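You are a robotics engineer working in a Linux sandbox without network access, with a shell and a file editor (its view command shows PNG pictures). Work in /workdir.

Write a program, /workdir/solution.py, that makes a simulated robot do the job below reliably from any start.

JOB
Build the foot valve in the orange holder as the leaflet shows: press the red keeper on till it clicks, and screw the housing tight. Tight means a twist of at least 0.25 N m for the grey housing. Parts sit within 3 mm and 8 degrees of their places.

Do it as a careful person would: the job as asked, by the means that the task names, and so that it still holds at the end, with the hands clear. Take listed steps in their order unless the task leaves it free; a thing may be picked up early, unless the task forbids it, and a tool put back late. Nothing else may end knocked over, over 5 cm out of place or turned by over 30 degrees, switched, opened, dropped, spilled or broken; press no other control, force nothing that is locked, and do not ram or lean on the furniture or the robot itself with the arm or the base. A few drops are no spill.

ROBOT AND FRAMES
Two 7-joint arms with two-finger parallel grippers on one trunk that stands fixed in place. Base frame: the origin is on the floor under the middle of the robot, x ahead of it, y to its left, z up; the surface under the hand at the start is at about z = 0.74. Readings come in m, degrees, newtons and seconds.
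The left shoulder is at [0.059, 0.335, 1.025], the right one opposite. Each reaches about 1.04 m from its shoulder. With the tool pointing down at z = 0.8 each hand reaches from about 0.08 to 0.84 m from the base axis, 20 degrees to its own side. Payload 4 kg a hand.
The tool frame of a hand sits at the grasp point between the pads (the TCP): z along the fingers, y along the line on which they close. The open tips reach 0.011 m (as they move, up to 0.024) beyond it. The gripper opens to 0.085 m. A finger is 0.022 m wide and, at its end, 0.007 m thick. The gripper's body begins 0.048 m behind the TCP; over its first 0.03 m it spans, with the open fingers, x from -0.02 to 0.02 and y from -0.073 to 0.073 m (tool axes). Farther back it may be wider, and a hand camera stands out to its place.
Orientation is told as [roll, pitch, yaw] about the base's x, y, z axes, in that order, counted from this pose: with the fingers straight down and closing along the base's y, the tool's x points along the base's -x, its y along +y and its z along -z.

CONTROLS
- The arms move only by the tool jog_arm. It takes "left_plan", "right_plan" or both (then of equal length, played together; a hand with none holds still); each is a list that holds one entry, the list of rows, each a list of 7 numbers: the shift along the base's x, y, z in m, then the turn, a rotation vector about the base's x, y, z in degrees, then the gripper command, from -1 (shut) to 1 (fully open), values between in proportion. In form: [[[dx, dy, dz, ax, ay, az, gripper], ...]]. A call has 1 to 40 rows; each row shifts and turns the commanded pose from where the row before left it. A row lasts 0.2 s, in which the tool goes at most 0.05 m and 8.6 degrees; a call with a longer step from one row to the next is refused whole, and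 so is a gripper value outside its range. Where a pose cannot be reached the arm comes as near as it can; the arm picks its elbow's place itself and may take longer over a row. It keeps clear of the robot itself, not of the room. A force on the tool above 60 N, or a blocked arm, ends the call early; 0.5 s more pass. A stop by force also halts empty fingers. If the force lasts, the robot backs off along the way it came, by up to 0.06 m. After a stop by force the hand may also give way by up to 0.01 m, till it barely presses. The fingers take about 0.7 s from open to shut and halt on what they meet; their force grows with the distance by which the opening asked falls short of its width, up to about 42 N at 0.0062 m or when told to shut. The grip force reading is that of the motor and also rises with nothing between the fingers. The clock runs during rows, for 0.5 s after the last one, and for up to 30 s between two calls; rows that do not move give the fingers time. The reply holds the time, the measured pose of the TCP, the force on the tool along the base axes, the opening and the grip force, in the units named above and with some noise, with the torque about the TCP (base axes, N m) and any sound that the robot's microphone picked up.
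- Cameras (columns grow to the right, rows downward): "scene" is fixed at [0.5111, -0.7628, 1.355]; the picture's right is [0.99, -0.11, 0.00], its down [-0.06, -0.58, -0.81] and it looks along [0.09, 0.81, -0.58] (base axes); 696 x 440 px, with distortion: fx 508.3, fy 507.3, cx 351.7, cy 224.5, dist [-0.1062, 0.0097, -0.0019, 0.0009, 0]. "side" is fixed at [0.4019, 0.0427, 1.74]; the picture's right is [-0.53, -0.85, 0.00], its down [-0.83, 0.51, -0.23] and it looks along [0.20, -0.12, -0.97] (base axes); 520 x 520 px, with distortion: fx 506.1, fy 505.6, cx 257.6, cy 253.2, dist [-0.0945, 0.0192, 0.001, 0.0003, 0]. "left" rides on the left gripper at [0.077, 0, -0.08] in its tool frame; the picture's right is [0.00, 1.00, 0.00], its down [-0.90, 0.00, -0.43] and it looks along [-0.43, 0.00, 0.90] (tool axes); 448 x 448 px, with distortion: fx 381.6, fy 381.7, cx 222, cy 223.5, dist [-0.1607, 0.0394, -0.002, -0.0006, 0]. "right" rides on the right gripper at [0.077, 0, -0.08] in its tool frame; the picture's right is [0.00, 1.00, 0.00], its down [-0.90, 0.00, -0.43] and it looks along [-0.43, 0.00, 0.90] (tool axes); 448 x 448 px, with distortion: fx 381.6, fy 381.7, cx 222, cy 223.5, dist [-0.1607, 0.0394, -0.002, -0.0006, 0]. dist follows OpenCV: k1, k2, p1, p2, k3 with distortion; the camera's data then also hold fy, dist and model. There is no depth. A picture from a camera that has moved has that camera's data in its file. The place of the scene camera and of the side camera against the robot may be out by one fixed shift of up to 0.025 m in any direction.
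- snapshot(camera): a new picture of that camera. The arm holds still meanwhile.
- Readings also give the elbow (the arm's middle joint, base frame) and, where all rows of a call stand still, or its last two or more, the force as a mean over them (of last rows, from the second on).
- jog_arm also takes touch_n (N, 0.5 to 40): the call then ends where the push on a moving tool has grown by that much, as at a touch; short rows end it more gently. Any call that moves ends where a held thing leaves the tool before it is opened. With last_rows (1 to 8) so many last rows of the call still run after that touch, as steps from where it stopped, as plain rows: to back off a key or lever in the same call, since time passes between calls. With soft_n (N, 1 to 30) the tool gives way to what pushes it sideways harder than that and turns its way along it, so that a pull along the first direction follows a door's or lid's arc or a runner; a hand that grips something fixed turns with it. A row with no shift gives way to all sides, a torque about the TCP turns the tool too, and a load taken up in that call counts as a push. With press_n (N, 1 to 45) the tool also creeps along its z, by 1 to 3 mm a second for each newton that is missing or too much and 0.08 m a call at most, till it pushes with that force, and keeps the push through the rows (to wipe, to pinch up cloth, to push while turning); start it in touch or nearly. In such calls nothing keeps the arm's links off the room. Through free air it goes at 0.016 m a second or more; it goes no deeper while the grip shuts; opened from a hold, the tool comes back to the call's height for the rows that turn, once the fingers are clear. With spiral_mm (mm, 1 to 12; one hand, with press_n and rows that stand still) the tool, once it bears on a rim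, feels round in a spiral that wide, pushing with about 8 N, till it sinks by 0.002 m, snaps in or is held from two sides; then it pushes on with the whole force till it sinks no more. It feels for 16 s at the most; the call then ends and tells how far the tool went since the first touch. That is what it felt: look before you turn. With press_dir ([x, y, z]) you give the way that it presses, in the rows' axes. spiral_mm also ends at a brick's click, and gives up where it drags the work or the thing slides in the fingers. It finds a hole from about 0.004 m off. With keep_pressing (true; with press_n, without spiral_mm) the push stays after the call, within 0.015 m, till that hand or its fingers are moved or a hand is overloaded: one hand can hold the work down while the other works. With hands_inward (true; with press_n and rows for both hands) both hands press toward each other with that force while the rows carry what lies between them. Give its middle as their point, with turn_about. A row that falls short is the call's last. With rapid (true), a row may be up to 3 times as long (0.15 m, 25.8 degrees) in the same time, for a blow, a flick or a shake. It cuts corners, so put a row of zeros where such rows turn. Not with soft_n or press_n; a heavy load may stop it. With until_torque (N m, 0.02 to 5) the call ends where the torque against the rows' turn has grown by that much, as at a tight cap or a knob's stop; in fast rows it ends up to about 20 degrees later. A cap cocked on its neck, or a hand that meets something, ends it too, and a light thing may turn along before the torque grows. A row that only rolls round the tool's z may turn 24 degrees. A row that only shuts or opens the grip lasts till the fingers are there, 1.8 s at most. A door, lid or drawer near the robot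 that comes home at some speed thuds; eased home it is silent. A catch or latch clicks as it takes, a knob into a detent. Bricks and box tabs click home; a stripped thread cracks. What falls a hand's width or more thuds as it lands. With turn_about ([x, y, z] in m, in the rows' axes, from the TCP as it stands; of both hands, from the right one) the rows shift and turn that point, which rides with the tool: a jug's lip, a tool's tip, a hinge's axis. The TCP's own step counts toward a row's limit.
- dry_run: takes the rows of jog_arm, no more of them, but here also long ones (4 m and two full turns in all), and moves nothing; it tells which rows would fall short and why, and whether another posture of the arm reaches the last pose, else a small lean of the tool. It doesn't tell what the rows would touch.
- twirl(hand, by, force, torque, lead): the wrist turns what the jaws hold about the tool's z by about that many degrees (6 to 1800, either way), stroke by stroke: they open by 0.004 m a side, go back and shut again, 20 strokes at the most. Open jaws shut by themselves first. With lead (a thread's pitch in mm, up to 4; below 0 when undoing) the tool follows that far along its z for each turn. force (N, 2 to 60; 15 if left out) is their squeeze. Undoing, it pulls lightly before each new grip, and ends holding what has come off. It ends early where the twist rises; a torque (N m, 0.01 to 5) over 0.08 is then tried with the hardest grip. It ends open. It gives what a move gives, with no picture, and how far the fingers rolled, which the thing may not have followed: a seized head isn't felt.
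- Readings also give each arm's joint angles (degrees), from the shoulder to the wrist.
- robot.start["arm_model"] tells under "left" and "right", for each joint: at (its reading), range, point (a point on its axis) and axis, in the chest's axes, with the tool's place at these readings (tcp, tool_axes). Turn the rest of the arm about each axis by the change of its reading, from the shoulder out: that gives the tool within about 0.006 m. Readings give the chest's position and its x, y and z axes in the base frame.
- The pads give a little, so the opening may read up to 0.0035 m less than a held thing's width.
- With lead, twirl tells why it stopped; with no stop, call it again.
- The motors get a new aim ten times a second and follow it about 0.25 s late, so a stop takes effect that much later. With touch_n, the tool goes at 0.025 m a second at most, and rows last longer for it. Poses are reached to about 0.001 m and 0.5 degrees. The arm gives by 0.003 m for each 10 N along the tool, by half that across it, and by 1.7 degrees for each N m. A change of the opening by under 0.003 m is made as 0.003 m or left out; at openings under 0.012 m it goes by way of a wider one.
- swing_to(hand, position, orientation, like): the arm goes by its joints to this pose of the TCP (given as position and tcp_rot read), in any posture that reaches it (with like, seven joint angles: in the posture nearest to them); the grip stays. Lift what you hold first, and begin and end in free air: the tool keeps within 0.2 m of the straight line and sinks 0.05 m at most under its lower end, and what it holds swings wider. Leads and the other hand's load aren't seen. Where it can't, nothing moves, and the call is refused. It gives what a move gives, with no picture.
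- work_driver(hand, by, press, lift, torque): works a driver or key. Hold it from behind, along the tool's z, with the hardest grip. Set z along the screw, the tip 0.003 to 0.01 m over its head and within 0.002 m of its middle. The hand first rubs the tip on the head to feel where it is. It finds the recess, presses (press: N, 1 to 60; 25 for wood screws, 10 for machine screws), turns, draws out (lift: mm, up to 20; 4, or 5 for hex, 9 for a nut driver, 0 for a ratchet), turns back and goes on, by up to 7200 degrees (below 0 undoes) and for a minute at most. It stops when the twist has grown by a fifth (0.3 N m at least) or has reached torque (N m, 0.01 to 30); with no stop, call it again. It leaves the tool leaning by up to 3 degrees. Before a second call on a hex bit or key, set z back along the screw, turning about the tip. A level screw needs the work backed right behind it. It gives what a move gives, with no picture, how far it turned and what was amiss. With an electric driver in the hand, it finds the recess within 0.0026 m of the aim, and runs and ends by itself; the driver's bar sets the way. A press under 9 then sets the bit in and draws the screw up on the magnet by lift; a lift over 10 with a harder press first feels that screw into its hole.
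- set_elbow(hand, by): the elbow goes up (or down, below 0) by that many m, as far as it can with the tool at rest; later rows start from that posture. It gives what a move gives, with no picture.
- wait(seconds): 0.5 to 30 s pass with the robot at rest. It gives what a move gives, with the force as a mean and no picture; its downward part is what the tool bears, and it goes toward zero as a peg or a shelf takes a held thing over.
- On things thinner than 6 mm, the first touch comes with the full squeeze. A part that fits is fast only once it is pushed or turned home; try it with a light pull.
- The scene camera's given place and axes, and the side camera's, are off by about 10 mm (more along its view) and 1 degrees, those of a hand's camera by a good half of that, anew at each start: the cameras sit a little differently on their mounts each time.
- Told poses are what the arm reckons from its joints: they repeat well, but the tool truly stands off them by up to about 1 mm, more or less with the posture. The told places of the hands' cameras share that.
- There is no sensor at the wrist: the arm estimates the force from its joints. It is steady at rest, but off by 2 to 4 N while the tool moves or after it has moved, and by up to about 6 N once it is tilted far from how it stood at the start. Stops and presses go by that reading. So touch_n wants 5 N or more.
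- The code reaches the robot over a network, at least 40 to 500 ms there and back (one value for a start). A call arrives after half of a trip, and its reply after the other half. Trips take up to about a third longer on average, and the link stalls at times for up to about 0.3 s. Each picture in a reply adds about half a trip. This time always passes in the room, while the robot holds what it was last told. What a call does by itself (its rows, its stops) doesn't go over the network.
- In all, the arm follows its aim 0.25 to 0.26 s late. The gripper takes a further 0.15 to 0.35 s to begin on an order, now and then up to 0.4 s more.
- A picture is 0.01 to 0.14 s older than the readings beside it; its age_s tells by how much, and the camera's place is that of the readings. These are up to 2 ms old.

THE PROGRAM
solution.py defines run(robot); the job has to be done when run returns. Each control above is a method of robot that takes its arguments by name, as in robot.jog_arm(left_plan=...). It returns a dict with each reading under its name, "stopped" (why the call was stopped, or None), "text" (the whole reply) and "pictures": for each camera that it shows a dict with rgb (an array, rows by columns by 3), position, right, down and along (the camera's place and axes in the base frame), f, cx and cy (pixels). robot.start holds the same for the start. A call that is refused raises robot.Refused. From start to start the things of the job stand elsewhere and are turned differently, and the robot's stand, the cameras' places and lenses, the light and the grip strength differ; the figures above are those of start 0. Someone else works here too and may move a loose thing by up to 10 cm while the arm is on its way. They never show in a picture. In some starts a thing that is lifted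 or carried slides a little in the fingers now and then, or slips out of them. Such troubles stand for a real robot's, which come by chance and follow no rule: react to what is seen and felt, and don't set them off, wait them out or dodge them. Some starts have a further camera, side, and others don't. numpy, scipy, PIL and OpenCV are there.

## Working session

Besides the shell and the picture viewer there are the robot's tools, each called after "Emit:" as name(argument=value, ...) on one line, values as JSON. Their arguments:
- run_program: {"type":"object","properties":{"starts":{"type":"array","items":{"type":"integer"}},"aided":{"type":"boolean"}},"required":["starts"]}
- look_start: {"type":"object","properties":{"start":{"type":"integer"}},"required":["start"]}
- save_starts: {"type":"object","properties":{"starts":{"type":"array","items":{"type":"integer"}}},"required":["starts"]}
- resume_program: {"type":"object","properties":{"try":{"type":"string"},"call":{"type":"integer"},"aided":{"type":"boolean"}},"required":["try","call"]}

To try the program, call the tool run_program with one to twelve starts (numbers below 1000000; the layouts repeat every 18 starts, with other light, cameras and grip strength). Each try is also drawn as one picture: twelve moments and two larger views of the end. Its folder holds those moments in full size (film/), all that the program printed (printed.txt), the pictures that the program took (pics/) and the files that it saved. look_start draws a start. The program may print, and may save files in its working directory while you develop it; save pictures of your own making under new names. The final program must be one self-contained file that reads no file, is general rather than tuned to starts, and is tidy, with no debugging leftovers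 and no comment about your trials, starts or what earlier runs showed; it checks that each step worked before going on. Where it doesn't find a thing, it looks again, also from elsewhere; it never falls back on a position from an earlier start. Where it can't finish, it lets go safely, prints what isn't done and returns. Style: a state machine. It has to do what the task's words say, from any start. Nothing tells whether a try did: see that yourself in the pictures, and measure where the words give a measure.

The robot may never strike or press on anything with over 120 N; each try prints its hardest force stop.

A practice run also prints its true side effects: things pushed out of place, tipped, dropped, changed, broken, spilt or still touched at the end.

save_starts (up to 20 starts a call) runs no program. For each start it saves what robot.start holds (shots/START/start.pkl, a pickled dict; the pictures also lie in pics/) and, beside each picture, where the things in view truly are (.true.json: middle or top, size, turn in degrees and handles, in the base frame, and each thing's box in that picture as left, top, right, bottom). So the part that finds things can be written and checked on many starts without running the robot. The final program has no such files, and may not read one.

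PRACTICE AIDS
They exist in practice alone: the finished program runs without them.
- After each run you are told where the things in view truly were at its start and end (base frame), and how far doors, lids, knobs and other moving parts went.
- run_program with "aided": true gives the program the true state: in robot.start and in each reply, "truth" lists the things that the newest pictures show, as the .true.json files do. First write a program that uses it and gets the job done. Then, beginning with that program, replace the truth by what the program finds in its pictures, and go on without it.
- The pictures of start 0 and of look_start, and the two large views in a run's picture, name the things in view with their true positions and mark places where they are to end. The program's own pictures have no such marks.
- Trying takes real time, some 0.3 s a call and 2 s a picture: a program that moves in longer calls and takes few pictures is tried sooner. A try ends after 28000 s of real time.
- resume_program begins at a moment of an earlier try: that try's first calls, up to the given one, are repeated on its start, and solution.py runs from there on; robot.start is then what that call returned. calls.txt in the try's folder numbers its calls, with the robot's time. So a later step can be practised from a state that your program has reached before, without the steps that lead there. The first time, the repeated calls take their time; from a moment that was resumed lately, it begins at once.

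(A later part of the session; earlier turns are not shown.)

```bash
cd /workdir && wc -l dev/p*.py dev/hooks.py && cat dev/cfg.py && cat dev/mk.sh && cat dev/p0_head.py dev/p1_shapes.py
```

```text
   88 dev/p0_head.py
  163 dev/p1_shapes.py
   96 dev/p2_vision.py
  375 dev/p3_fit.py
  218 dev/p4_hand.py
  324 dev/p5_plan.py
  483 dev/p6_job.py
  166 dev/hooks.py
 1913 total
RESUME=('042_start242',83); UPTO='o-ring'; PATIENCE=4
_co=Job.close_on
def co(j,g):
    h=g.hand
    if g.grip.aside:
        h.look(); say('   before #%d'%(len(LOG)-1),'tips',h.tool(UP*fingertip(.0066))*1e3,'wall',j.bench.loose[O_RING].inverse()(h.tool(UP*fingertip(.0066)))*1e3,_err(O_RING,j.bench.loose[O_RING]))
        h.grip(.0066-SQUEEZE); h.look(); say('   after',h.opening,h.squeeze,_err(O_RING,j.bench.loose[O_RING]))
    return _co(j,g)
Job.close_on=co
#!/bin/sh
cd /workdir; if [ "$1" = final ]; then cat dev/p[0-9]*.py > solution.py; else cat dev/p[0-9]*.py dev/hooks.py dev/cfg.py > solution.py; fi; python -c "import solution" && rm -rf __pycache__
"""Build the foot valve in the orange holder, in the order of the leaflet."""
import copy
import functools
import itertools
import math
from enum import Enum, auto
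from typing import NamedTuple

import cv2
import numpy as np
from scipy.spatial.transform import Rotation

MM = 0.001
TABLE = 0.74
X, Y, UP = np.eye(3)
POINTING_DOWN = np.diag([-1.0, 1.0, -1.0])


# ---------------------------------------------------------------- geometry

def unit(v):
    return v / np.maximum(np.linalg.norm(v, axis=-1, keepdims=True), 1e-12)


def turn(axis, degrees=1.0):
    """The rotation matrix for the rotation vector axis * degrees."""
    return cv2.Rodrigues(np.asarray(axis, float) * math.radians(degrees))[0]


def rotvec(matrix):
    return Rotation.from_matrix(matrix).as_rotvec(degrees=True)


def cross(a, b):
    return np.array([a[1] * b[2] - a[2] * b[1], a[2] * b[0] - a[0] * b[2], a[0] * b[1] - a[1] * b[0]])


def angle(a, b):
    return math.degrees(math.atan2(math.hypot(*cross(a, b)), a @ b))


def heading(v):
    return math.degrees(math.atan2(v[1], v[0]))


def wrap(degrees, period=360):
    return (degrees + period / 2) % period - period / 2


def align(a, b):
    """The smallest rotation that takes the direction a to the direction b."""
    axis = cross(a, b)
    return turn(unit(axis) if np.linalg.norm(axis) > 1e-9 else X, angle(a, b))


class Pose:
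    """A place p and axes R. Poses compose with @ and map points when called."""

    def __init__(self, p, R=np.eye(3)):
        self.p, self.R = np.array(p, float), R

    def __call__(self, points):
        return points @ self.R.T + self.p

    def __matmul__(self, other):
        return Pose(self(other.p), self.R @ other.R)

    @property
    def axis(self):
        return self.R[:, 2]

    def inverse(self):
        return Pose(-self.R.T @ self.p, self.R.T)

    def moved(self, shift, spin=(0, 0, 0)):
        return Pose(self.p + shift, turn(spin) @ self.R)


def tool_pose(position, yaw=0.0, lean=0.0, bank=0.0):
    """A tool that leans its fingers away from its camera's side; without bank it closes level."""
    return Pose(position, turn(UP, yaw) @ turn(X, bank) @ turn(Y, -lean) @ POINTING_DOWN)


def fingertip(opening):
    """How far the tips reach beyond the TCP: the fingers swing on links as they close."""
    return math.sqrt(0.0575 ** 2 - (opening / 2 - 0.0055) ** 2) - 0.033


# ---------------------------------------------------------------- the parts' shapes

class Shape:
    """A turned solid. Its section is a loop of (radius, height[, is hexagonal]) in mm."""

    def __init__(self, section):
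        corners = np.array([(*corner, 0)[:3] for corner in section], float) * [MM, MM, 1]
        self.section = corners
        self.radius, self.height = corners[:, 0].max(), corners[:, 1].max()
        self.bulk, self.long = math.hypot(self.radius, self.height / 2), self.height > 0.04
        loop = np.vstack([
            np.linspace(a, b, math.ceil(np.hypot(*(b - a)[:2]) / (2.5 * MM)), endpoint=False)
            for a, b in zip(corners, np.roll(corners, -1, 0))])
        around = np.linspace(0, 2 * np.pi, 72 if self.radius > 10 * MM else 36, endpoint=False)
        radii = loop[:, :1] * (1 + loop[:, 2:] * self._hex_bulge(around))
        mesh = np.dstack([radii * np.cos(around), radii * np.sin(around), loop[:, 1:2] + 0 * radii])
        ahead, beside = np.roll(mesh, -1, 0), np.roll(mesh, -1, 1)
        across = np.roll(ahead, -1, 1)
        normals = np.cross(beside - ahead, across - mesh)
        area = np.linalg.norm(normals, axis=2) / 2
        normals = unit(normals)
        chosen = np.searchsorted(np.cumsum(area), np.linspace(0.001, 0.999, 500) * area.sum())
        self.skin = ((mesh + ahead + beside + across) / 4).reshape(-1, 3)[chosen]
        self.skin_normals = normals.reshape(-1, 3)[chosen]
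        ends = np.vstack([beside, ahead]).reshape(-1, 3)
        starts = np.vstack([mesh, mesh]).reshape(-1, 3)
        sides = np.stack([np.vstack([normals, normals]).reshape(-1, 3),
                          np.vstack([np.roll(normals, 1, 0), np.roll(normals, 1, 1)]).reshape(-1, 3)])
        length = np.linalg.norm(ends - starts, axis=1)
        real = (length > 1e-5) & (np.linalg.norm(sides, axis=2).min(0) > 0.5)
        self.middles, self.tangents = ((starts + ends) / 2)[real], unit(ends - starts)[real]
        self.lengths, self.sides = length[real], sides[:, real]
        self.outward = unit(self.sides.sum(0))
        self.creased = (self.sides[0] * self.sides[1]).sum(1) < 0.8

    @staticmethod
    def _hex_bulge(around):
        return 1 / np.cos(around % (np.pi / 3) - np.pi / 6) - 1

    def middle(self, pose):
        return pose(UP * self.height / 2)

    def lowest(self, pose):
        lean = math.hypot(*pose.axis[:2])
        return pose.p[2] + (self.section[:, 1] * pose.axis[2] - self.section[:, 0] * lean).min()

    def resting(self, place, level, tilt=0.0, azimuth=0.0):
        """The pose with its middle over the place, tipped toward the azimuth, on a surface at the level."""
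        pose = Pose(np.zeros(3), turn(UP, azimuth) @ turn(Y, tilt))
        return pose.moved([*(place - self.middle(pose))[:2], level - self.lowest(pose)])

    def nudged(self, pose, shift, spin=(0, 0, 0)):
        """The pose shifted, and turned about the shape's middle."""
        offset = self.middle(pose) - pose.p
        return pose.moved(shift + offset - turn(spin) @ offset, spin)

    def contains(self, points):
        radius, z = np.hypot(points[..., 0], points[..., 1]), points[..., 2]
        bulge = self._hex_bulge(np.arctan2(points[..., 1], points[..., 0]))
        inside = np.zeros(z.shape, bool)
        for (r0, z0, hex0), (r1, z1, hex1) in zip(self.section, np.roll(self.section, -1, 0)):
            if z0 != z1:
                wall = (r0 + (r1 - r0) * (z - z0) / (z1 - z0)) * (1 + hex0 * hex1 * bulge)
                inside ^= ((z0 > z) != (z1 > z)) & (radius < wall)
        return inside

    def blocks(self, points, directions):
        """Whether the rays from the points pass through the solid."""
        nearest = ((UP * self.height / 2 - points) * directions).sum(1, keepdims=True)
        first, last = np.maximum(nearest - self.bulk, 0), np.maximum(nearest + self.bulk, 0)
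        steps = first + (last - first) * np.linspace(0.01, 1, 30) ** 1.3
        return self.contains(points[:, None] + directions[:, None] * steps[..., None]).any(1)

    def edges(self, eye):
        """The edges seen from the eye, and which of them border on the background."""
        sight = unit(eye - self.middles)
        facing = (self.sides * sight).sum(2) > 0
        grazing = facing[0] != facing[1]
        index = np.flatnonzero(grazing | (self.creased & facing[0]))
        lifted = self.middles[index] + 0.3 * MM * self.outward[index]
        seen = ~self.blocks(lifted, sight[index])
        index, lifted = index[seen], lifted[seen]
        return index, grazing[index] & ~self.blocks(lifted, -sight[index])


def ring_section(radius, wall):
    around = np.radians(np.arange(-90, 270, 30))
    return [(radius + wall * math.cos(a), wall + wall * math.sin(a)) for a in around]


class Grip(NamedTuple):
    """A way to hold a part across its axis, in mm and degrees."""
    width: float
    height: float                 # of the spot that is held, over the part's bottom
    depth: float = 7              # how far the fingertips should go past that spot
    lean: float = 180             # how far they may lean from the axis when the part is fitted; -1: not at all
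    aside: float = 0              # how far the spot is off the axis
    light: bool = False           # the part gives way, and must be squeezed very little


class Fit(NamedTuple):
    """Where a part goes: on what, and the heights of its bottom over the holder's floor, in mm."""
    base: 'Part'
    entry: float                  # it meets the base
    engaged: float                # it may be let go
    home: float


class Part(NamedTuple):
    """A part: how it looks and rests, how to hold it and where it goes."""
    name: str
    colour: str
    shape: Shape
    rests: tuple = ((0, 0),)      # the tilts at which it lies still, each with how far from it it falls to it
    grips: tuple = ()
    fit: Fit = None
    keyed: bool = False

    @property
    def reversible(self):
        return self in (DISC, SPRING, O_RING)


HOLDER = Part(
    'holder', 'orange', Shape([(20.5, 0, 1), (33.7, 0), (33.7, 9.7), (21.3, 9.8, 1), (20.5, 9, 1)]), keyed=True)
STRAINER = Part(
    'strainer', 'blue',
    Shape([(0, 0), (20, 0, 1), (20, 11, 1), (19.9, 11), (19.9, 41.5), (25.5, 41.5), (25.5, 45.5),
           (20.3, 45.5), (20.3, 57.5), (17.5, 57.5), (17.5, 51.5), (14, 51.5), (14, 11), (0, 11)]),
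    ((0, 18), (82, 25), (180, 10)), (Grip(40.6, 55, 8, lean=30), Grip(51, 43.5, lean=0), Grip(39.8, 24, lean=-1)),
    Fit(HOLDER, 10, 3, 0), keyed=True)
SEAT = Part(
    'seat', 'white', Shape([(0, 0), (16.8, 0), (16.8, 11), (3, 11), (3, 46.7), (2, 47.7), (0, 47.7)]),
    ((0, 45), (90, 3), (111, 25)), (Grip(6, 35, 8), Grip(33.6, 5.5, lean=-1)), Fit(STRAINER, 58, 54.5, 52))
DISC = Part(
    'disc', 'black', Shape([(3.4, 0), (16, 0), (16, 4.3), (3.4, 4.3)]),
    ((0, 50),), (Grip(32, 3.3, 5.3, lean=20),), Fit(SEAT, 100, 80, 64))
FLANGE = Part(
    'flange', 'brass', Shape([(3.5, 0), (13.9, 0), (13.9, 3), (6.9, 3), (6.9, 10), (3.5, 10)]),
    ((0, 63), (135, 3), (180, 10)), (Grip(13.8, 8.8, 5, lean=20), Grip(27.8, 1.5, 5, lean=45)),
    Fit(SEAT, 100, 85, 69))
SPRING = Part(
    'spring', 'steel', Shape([(4.9, 0), (6, 0), (6, 14.5), (4.9, 14.5)]),
    ((0, 15), (90, 30)), (Grip(12, 8, 5),), Fit(SEAT, 100, 90, 79))
KEEPER = Part(
    'keeper', 'red', Shape([(3.2, 0), (8.9, 0), (8.9, 9.5), (0, 9.5), (0, 7), (3.2, 7)]),
    ((0, 40), (90, 12), (180, 30)), (Grip(17.8, 5.5, 6.5),), Fit(SEAT, 100, 98, 96))
O_RING = Part(
    'o-ring', 'black', Shape(ring_section(22.9, 1.9)),
    ((0, 10),), (Grip(49.6, 1.9, 10.9, lean=15, light=True), Grip(6.6, 1.9, 4, lean=-1, aside=21.5)),
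    Fit(STRAINER, 58, 62, 46))
HOUSING = Part(
    'housing', 'grey',
    Shape([(21.7, 0), (26.1, 0), (26.1, 48.5), (19, 60.5), (19, 84.7), (16, 84.7), (16, 60), (21.7, 48)]),
    ((0, 8), (90, 15), (180, 5)), (Grip(38, 73, 10, lean=0), Grip(52.2, 34, lean=-1)), Fit(STRAINER, 58, 60, 49))
PARTS = (STRAINER, SEAT, DISC, FLANGE, SPRING, KEEPER, O_RING, HOUSING)

PLATE, PLATE_TOP, SCREWS = np.array([0.09, 0.11]), TABLE + 10 * MM, np.array([0.035, 0.045])
STRIPS = {(DISC, O_RING): np.array([0.15, 0.06]), (FLANGE, KEEPER): np.array([0.165, 0.06])}
STRIP_TOP, BOBBIN_TOP = TABLE + 8 * MM, TABLE + 19 * MM
LEAFLET_LEAN, LEAFLET_WIDTH = math.radians(35), 0.42
```

```bash
cd /workdir && cat dev/p5_plan.py
```

```text
# ---------------------------------------------------------------- the bench

LIKELY, SURE = 0.55, 0.7          # ratings from which a part is taken to be where it is sought
LAST_RESORT = 40
OFFSETS = (0, -4.5, 4.5, -7.5, 7.5)   # mm from the middle of the pads at which a part may be held


def lattice(size, step):
    """Points all over a level rectangle that is centred on the origin."""
    lines = [np.linspace(-side / 2, side / 2, math.ceil(side / step) + 1) for side in size]
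    return np.array(list(itertools.product(*lines, [0.0])))


def on_bobbin(part, pose):
    return abs(pose.p[2] - BOBBIN_TOP) < 1.5 * MM and pose.axis[2] > 0.99 and any(part in pair for pair in STRIPS)


class Bench:
    """What is known to stand on the table."""

    def __init__(self):
        self.leaflet = None
        self.built, self.loose, self.strips, self.bobbins = {}, {}, {}, {}
        self.refuted = []

    def cover(self, but=None):
        return [(part, pose) for part, pose in {**self.built, **self.loose}.items() if part is not but]

    def slabs(self):
        """The holder's plate and the bobbin strips: the middle of each one's top, and its size."""
        plate = [(self.built[HOLDER], PLATE)] if self.built else []
        return plate + [(pose, STRIPS[pair]) for pair, pose in self.strips.items()]

    def ground(self, place):
        return max([TABLE] + [pose.p[2] for pose, size in self.slabs()
                              if (np.abs(pose.inverse()(place)[:2]) < size / 2).all()])

    def note(self, part, pose):
        """Remember where a loose part is; one on a bobbin also tells where its strip is."""
        former, self.loose[part] = self.loose.get(part), pose
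        if not on_bobbin(part, pose):
            return
        pair = next(pair for pair in STRIPS if part in pair)
        self.bobbins[part] = pose.p
        ends = [self.loose[other].p for other in pair if other in self.loose and on_bobbin(other, self.loose[other])]
        if len(ends) == 2 and abs(np.linalg.norm(ends[1] - ends[0]) - STRIPS[pair][0] + 0.065) < 0.02:
            self.strips[pair] = Pose([*np.mean(ends, 0)[:2], STRIP_TOP], turn(UP, heading(ends[1] - ends[0])))
        elif pair in self.strips and former and on_bobbin(part, former):
            self.strips[pair] = self.strips[pair].moved(pose.p - former.p)
            self.bobbins.update({other: self.bobbins[other] + pose.p - former.p for other in pair if other is not part})

    def refute(self, part):
        """Forget where a loose part is, and pass that place over in the next search."""
        self.refuted.append((part, part.shape.middle(self.loose.pop(part))))

    def before_leaflet(self, points):
        """How far the points stay in front of the leaflet."""
        if not self.leaflet:
            return 1.0
        x, y, z = self.leaflet.inverse()(points.reshape(-1, 3)).T
        ahead = z * math.sin(LEAFLET_LEAN) - x * math.cos(LEAFLET_LEAN)
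        return np.maximum(ahead, np.abs(y) - LEAFLET_WIDTH / 2 - 0.05).min()

    def allows(self, part, place):
        """Whether it is worth looking for the part at the place."""
        place = np.array([*place[:2], TABLE])
        if part in (SPRING, SEAT) and np.linalg.norm(
                np.abs(self.built[HOLDER].inverse()(place)[:2]) - SCREWS) < 8 * MM:
            return False
        return (0.2 < place[0] < 0.95 and abs(place[1]) < 0.66 and self.before_leaflet(place) > 5 * MM
                and all(other is not part or np.linalg.norm((at - place)[:2]) > 0.012 for other, at in self.refuted))

    def doubt(self, part, pose):
        """What tells against a resting pose: it is inside another part, tipped, in the air or far from the last."""
        middle, level = part.shape.middle(pose), part.shape.lowest(pose)
        nearest = min([1.0] + [np.hypot(*(at(other.shape.skin) - middle)[:, :2].T).min()
                               for other, at in self.cover(part)])
        if nearest < 0.4 * part.shape.radius or not self.allows(part, middle):
            return math.inf
        afloat = not on_bobbin(part, pose) and abs(level - self.ground(middle)) > MM
        moved = np.linalg.norm(part.shape.middle(self.loose.get(part, pose)) - middle)
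        return 0.04 * (pose.axis[2] < 0.9) + 0.1 * afloat + 0.15 * ramp(moved, 0.01, 0.05)

    def find(self, part, views, astray=False, least=LIKELY):
        """The pose of the part that the views bear out best, or None. One that is astray may lean on something."""
        levels = [PLATE_TOP] if part is HOLDER else [TABLE, STRIP_TOP, BOBBIN_TOP, PLATE_TOP]
        shape, cover, guesses = part.shape, self.cover(part), []
        for view in views:
            for pose in sightings(view, part, levels[::2], lambda place: self.allows(part, place), cover):
                sight = shape.middle(pose) - view.camera.p
                guesses += [pose.moved(sight * (level - shape.lowest(pose)) / sight[2]) for level in levels]
        guesses.sort(key=lambda pose: self.doubt(part, pose) - rating(part, pose, views, cover, 1.5 * MM))
        guesses = distinct(part, guesses)
        found = [confirm(part, pose, views, cover) for pose in guesses[:8]]
        found = [(score - self.doubt(part, pose) - 0.4 * clutter(part, shape.middle(pose), views, cover), pose)
                 for score, pose in found]
        if astray:
            leaning = guesses[:2] + distinct(part, perches(part, views, cover))[:5]
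            leaning = [unconfined(part, pose, views, cover) for pose in leaning]
            found += [(score - 0.3, pose) for score, pose in leaning if self.possible(part, pose)]
        return best_of([(least, None)] + found)[1]

    def find_all(self, parts, views):
        """Note the parts that the views show. Those that are plain to see come first: they rule out look-alikes."""
        missing = sorted(parts, key=lambda part: list(COLOURS).index(part.colour))
        for least in (SURE + 0.1, LIKELY):
            for part in list(missing):
                if pose := self.find(part, views, least=least):
                    self.note(part, pose)
                    missing.remove(part)

    def possible(self, part, pose):
        """Whether the pose is in the area of work, and neither inside the table nor inside another part."""
        skin = pose(part.shape.skin)
        return (part.shape.lowest(pose) > TABLE - 3 * MM and self.allows(part, part.shape.middle(pose))
                and all(other.shape.contains(at.inverse()(skin)).mean() < 0.25 for other, at in self.cover(part)))

    def place_of(self, part, height):
        """The upright pose on the axis of what takes the part, so many mm over the holder's floor."""
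        base, holder = self.built[part.fit.base], self.built[HOLDER]
        rise = holder.p[2] + height * MM - base.p[2]
        return Pose(base(UP * rise), turn(UP, heading(base.R[:, 0])))

    def on_valve(self, place):
        return np.linalg.norm((place - self.built[HOLDER].p)[:2]) < 8 * MM

    def obstacles(self, but):
        """Points on everything but the valve, one loose part and the bobbin under that."""
        points = [pose(part.shape.skin) for part, pose in self.cover(but) if part is HOLDER or part in self.loose]
        points += [pose(lattice(size, 5 * MM)) for pose, size in self.slabs()]
        for part, place in self.bobbins.items():
            if part is not but or not on_bobbin(part, self.loose.get(part, Pose(np.zeros(3)))):
                top = lattice([0.05, 0.05], 2.5 * MM)
                points.append(place + top[np.linalg.norm(top, axis=1) < part.shape.radius - 2 * MM])
        if (FLANGE, KEEPER) in self.strips:
            points.append(self.strips[FLANGE, KEEPER](lattice([0.01, 0.01], 2.5 * MM) + 14 * MM * UP))
        return np.vstack(points)

    def aloft(self, pose, load, low=False):
        """The pose, raised and drawn back till the load (points in tool axes) is clear of everything.

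        A low pose only clears what is near it, so that a part which slips out has not far to fall.
        """
        points = pose(load)
        floor = np.full(len(points), TABLE + (0.04 if low else 0.08))
        for part, at in self.cover():
            near = np.hypot(*(points - part.shape.middle(at))[:, :2].T) < (part.shape.bulk + 0.035 if low else math.inf)
            floor[near] = np.maximum(floor[near], at(part.shape.skin)[:, 2].max() + 0.02)
        pose = pose.moved(UP * max(0, (floor - points[:, 2]).max()))
        return pose.moved(-X * 1.3 * max(0, 0.015 - self.before_leaflet(pose(load))))


# ---------------------------------------------------------------- planning

class Grasp(NamedTuple):
    """A hand's hold on a part: hold is the part's pose in tool axes, opening is for letting go."""
    hand: Hand
    part: Part
    grip: Grip
    hold: Pose
    opening: float

    @property
    def lean(self):
        return angle(self.hold.axis, -UP)

    @property
    def boxes(self):
        return hand_boxes(self.grip.width * MM, self.opening)

    def tool(self, pose):
        return pose @ self.hold.inverse()


def proper_ways(part, rest):
    """(cost, grip, fingertips' pose at the spot, how far they can go past it) for the part's own grips."""
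    if rest.axis[2] < 0.99:
        rest = rest @ Pose(np.zeros(3), turn(UP, heading(-rest.R[2])))
    for (rank, grip), lean, offset in itertools.product(enumerate(part.grips), range(-180, 180, 5), OFFSETS):
        tips = tool_pose(np.array([0, grip.aside, grip.height]) * MM, 0, lean) @ Pose(X * offset * MM)
        x, y, z = tips.inverse()(part.shape.middles).T / MM
        proud = (np.abs(x) < 11.5) & (np.abs(y) > grip.width / 2 + 0.8) & (np.abs(y) < grip.width / 2 + 20)
        depth = z[proud].min(initial=grip.depth + 0.6) - 0.6
        for spin in range(0, 360, 15) if depth > 1.5 else ():
            way = rest @ Pose(np.zeros(3), turn(UP, spin)) @ tips
            yield 0.5 * rank + abs(offset) / 8, grip, way, depth
            if grip.aside and abs(way.R[2, 1]) > 0.05:
                level = Pose(way.p, align(way.R[:, 1], way.R[:, 1] * [1, 1, 0]) @ way.R)
                yield 2 + abs(offset) / 8 + 5 * abs(way.R[2, 1]), grip, level, depth


def makeshift_ways(part, rest):
    """The same for taking the part anyhow, from above, only to put it somewhere else."""
    middle, skin = part.shape.middle(rest), rest(part.shape.skin)
    for yaw, lean, offset in itertools.product(range(0, 360, 15), (0, -15, 15, -30, 30), (*OFFSETS, -12, 12)):
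        tips = tool_pose(middle, yaw, lean) @ Pose(X * offset * MM)
        x, y, z = tips.inverse()(skin).T
        between = y[(np.abs(x) < 11 * MM) & (z < 7 * MM)]
        if np.ptp(between) < 0.07:
            grip = Grip(round(np.ptp(between) / MM), part.shape.height / 2 / MM, lean=-1)
            yield 2 + abs(offset) / 8, grip, tips @ Pose(Y * (between.max() + between.min()) / 2), 7


class Planner:
    """Chooses how to take a part and how to put it in its place, or else down in a handier pose."""

    def __init__(self, bench, hands, part):
        self.bench, self.hands, self.part = bench, hands, part
        self.around = bench.obstacles(part)
        points = np.vstack([self.around] + [at(other.shape.skin) for other, at in bench.built.items()])
        shadows = np.vstack([points[k::3] - UP * 0.012 * (k + 1) for k in range(3)])
        self.obstacles = np.vstack([points, shadows[shadows[:, 2] > TABLE]])

    def crowding(self, grasp, tool, ground, obstacles):
        """A cost for the hand coming near to anything but the ground under its fingertips."""
        boxes = grasp.boxes
        reach = tool(corners(boxes))
        lowest = reach[..., 2].min(1)
        near = obstacles[(obstacles[:, 2] > max(ground + MM, lowest.min() - 0.012))
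                         & (np.abs(obstacles - tool.p).max(1) < 0.2)]
        fingers, body = np.split(gaps(boxes, tool.inverse()(near)), [2])
        gap = min(fingers.min(), body.min() - 4 * MM, lowest[2] - ground - 2 * MM, lowest[3:].min() - ground - 12 * MM,
                  self.bench.before_leaflet(reach) - 8 * MM, gaps(boxes[3:], grasp.hold(self.part.shape.skin)).min())
        return max(0, 8 - gap / MM) / 5 if gap > MM and lowest.min() > ground - MM else math.inf

    def best(self, grasp, options, obstacles):
        """Of the options (cost, tool pose), the one that costs least with the hand's trouble added."""
        best = math.inf, None
        for cost, tool in sorted(options, key=lambda item: item[0]):
            cost += grasp.hand.effort(tool) + grasp.hand.reluctance(tool) if cost < best[0] else 0
            cost += self.crowding(grasp, tool, TABLE, obstacles) if cost < best[0] else 0
            best = min(best, (cost, tool), key=lambda item: item[0])
        return best

    def fitting(self, grasp):
        """The best tool pose that engages the held part in its place."""
        if grasp.lean > grasp.grip.lean + 3 or grasp.grip.lean < 0:
            return math.inf, None
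        place = self.bench.place_of(self.part, self.part.fit.engaged)
        spins = range(0, 360, 60 if self.part.keyed else 15)
        return self.best(grasp, [(0, grasp.tool(place.moved(0, UP * spin))) for spin in spins], self.around)

    def free_spots(self):
        """Clear places within easy reach of a hand that also reaches the holder. The ring needs its bobbin."""
        if self.part is O_RING and O_RING in self.bench.bobbins:
            return [(0, self.bench.bobbins[O_RING] + 4 * MM * UP)]
        entry = self.bench.place_of(self.part, self.part.fit.entry + 0.9 * self.part.shape.height / MM)
        fitters = [hand for hand in self.hands if hand.effort(tool_pose(entry.p, 180)) < math.inf] or self.hands
        spots = []
        for spot in lattice([0.24, 0.8], 0.04) + [0.53, 0, TABLE]:
            room = np.hypot(*(self.obstacles - spot)[:, :2].T).min() - self.part.shape.bulk
            if room > 0.02 and any(hand.strain(tool_pose(spot + 0.1 * UP, 180)) < 0.85 for hand in fitters):
                spots.append((20 * max(0, 0.06 - room) + np.linalg.norm(spot - entry.p), spot))
        return sorted(spots, key=lambda item: item[0])[:42:6]

    def ledges(self, grasp):
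        """(cost, tool pose) that lay an upended flange's hub on an edge of the plate, off which it topples upright."""
        for lean, side, along in itertools.product(range(-50, 40, 5), range(4), (0, -0.02, 0.02)):
            tool = tool_pose(np.zeros(3), 0, lean)
            held = tool @ grasp.hold
            if 60 < angle(held.axis, UP) < 108:
                hub = Pose(held(4.6 * MM * UP), turn(UP, heading(held.axis)))
                edge = Pose(np.zeros(3), turn(UP, 90 * side)) @ Pose([-PLATE[side % 2] / 2, along, 8 * MM])
                yield 5, self.bench.built[HOLDER] @ edge @ hub.inverse() @ tool

    def setting_down(self, grasp):
        """The best tool pose from which the part, let go, will stand, or else lie with its top toward the robot."""
        shape, options = self.part.shape, list(self.ledges(grasp)) if self.part is FLANGE else []
        bank = 90 - angle(grasp.hold.axis, Y) if grasp.grip.aside else 0
        for lean, (tilt, leeway) in itertools.product(range(-60, 61, 5), self.part.rests):
            tool = tool_pose(np.zeros(3), 0, lean, bank)
            held = tool @ grasp.hold
            off = abs(angle(held.axis, UP) - tilt)
            lowest = tool(corners(grasp.boxes))[..., 2].min(1) - np.array([0.5, 0.5, 4, 14, 14, 14, 14]) * MM
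            fall = max(0, shape.lowest(held) - lowest.min())
            tumbles = off > leeway or fall > (3 * MM if shape.height > 0.05 else 12 * MM)
            if tumbles and lean:
                continue
            lay = Pose([*-shape.middle(held)[:2], fall - shape.lowest(held)]) @ tool
            cost = fall / MM / 5 + (LAST_RESORT if tumbles else 2 * bool(tilt) + tilt / 10 + off / leeway)
            for yaw, (more, spot) in itertools.product(range(0, 360, 30), self.free_spots):
                if not tilt % 180 or abs(wrap(heading(held.axis) + yaw)) >= 89:
                    options.append((cost + more, Pose(spot, turn(UP, yaw)) @ lay))
        return self.best(grasp, options, self.obstacles)

    def grasps(self, ways, rest):
        """(cost, grasp, ground that the fingers stay over) for the ways to take the part that are within reach."""
        levels = {self.bench.ground(point) for point in rest(self.part.shape.skin[::20])}
        lowest = min(*levels, self.part.shape.lowest(rest))
        grounds = [lowest] + [level for level in levels if level > lowest + 3 * MM]
        for (cost, grip, tips, depth), margin, ground in itertools.product(ways, (9 * MM, 4.5 * MM), grounds):
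            if tips.axis[2] > -0.7:
                continue
            opening = grip.width * MM + 2 * margin
            height = tips.p[2] - ground - np.abs(tips.R[2, :2]) @ [11 * MM, opening / 2 + 8 * MM]
            depth = min(depth, (height - (-0.3 if grip.aside else 0.7) * MM) / -tips.axis[2] / MM)
            tool = tips.moved(tips.axis * (depth * MM - fingertip(grip.width * MM)))
            overhang = math.hypot(*(tips.p - self.part.shape.middle(rest))[:2])
            cost += (grip.depth - depth) / 5 + abs(tool.R[2, 1]) * 3 + (9 - margin / MM) / 10 + overhang / 0.015
            cost += 10 * (grip.light and not on_bobbin(self.part, rest))
            for hand in self.hands if depth > max(1, grip.depth - 6) else ():
                yield (cost + hand.effort(tool) + hand.reluctance(tool),
                       Grasp(hand, self.part, grip, tool.inverse() @ rest, opening), ground)

    def pick(self):
        """The best way to take the part, with what follows from it in mind; or None."""
        part, rest = self.part, self.bench.loose[self.part]
        onward, best = {}, (math.inf, None)
        for ways in (proper_ways, makeshift_ways):
            for cost, grasp, ground in sorted(self.grasps(ways(part, rest), rest), key=lambda item: item[0]):
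                kind = grasp.hand, grasp.grip, *np.round(grasp.hold.axis, 1)
                if cost + onward.get(kind, 0) < best[0]:
                    cost += self.crowding(grasp, grasp.tool(rest), ground, self.obstacles)
                if cost < best[0] and kind not in onward:
                    onward[kind] = self.fitting(grasp)[0]
                    if onward[kind] == math.inf and best[0] > cost + 5:
                        onward[kind] = 5 + self.setting_down(grasp)[0]
                best = min(best, (cost + onward.get(kind, 0), grasp), key=lambda item: item[0])
            if part is O_RING or (best[0] < LAST_RESORT and sum(len(hand.failed) for hand in self.hands) < 3):
                break
        return best[1]
```

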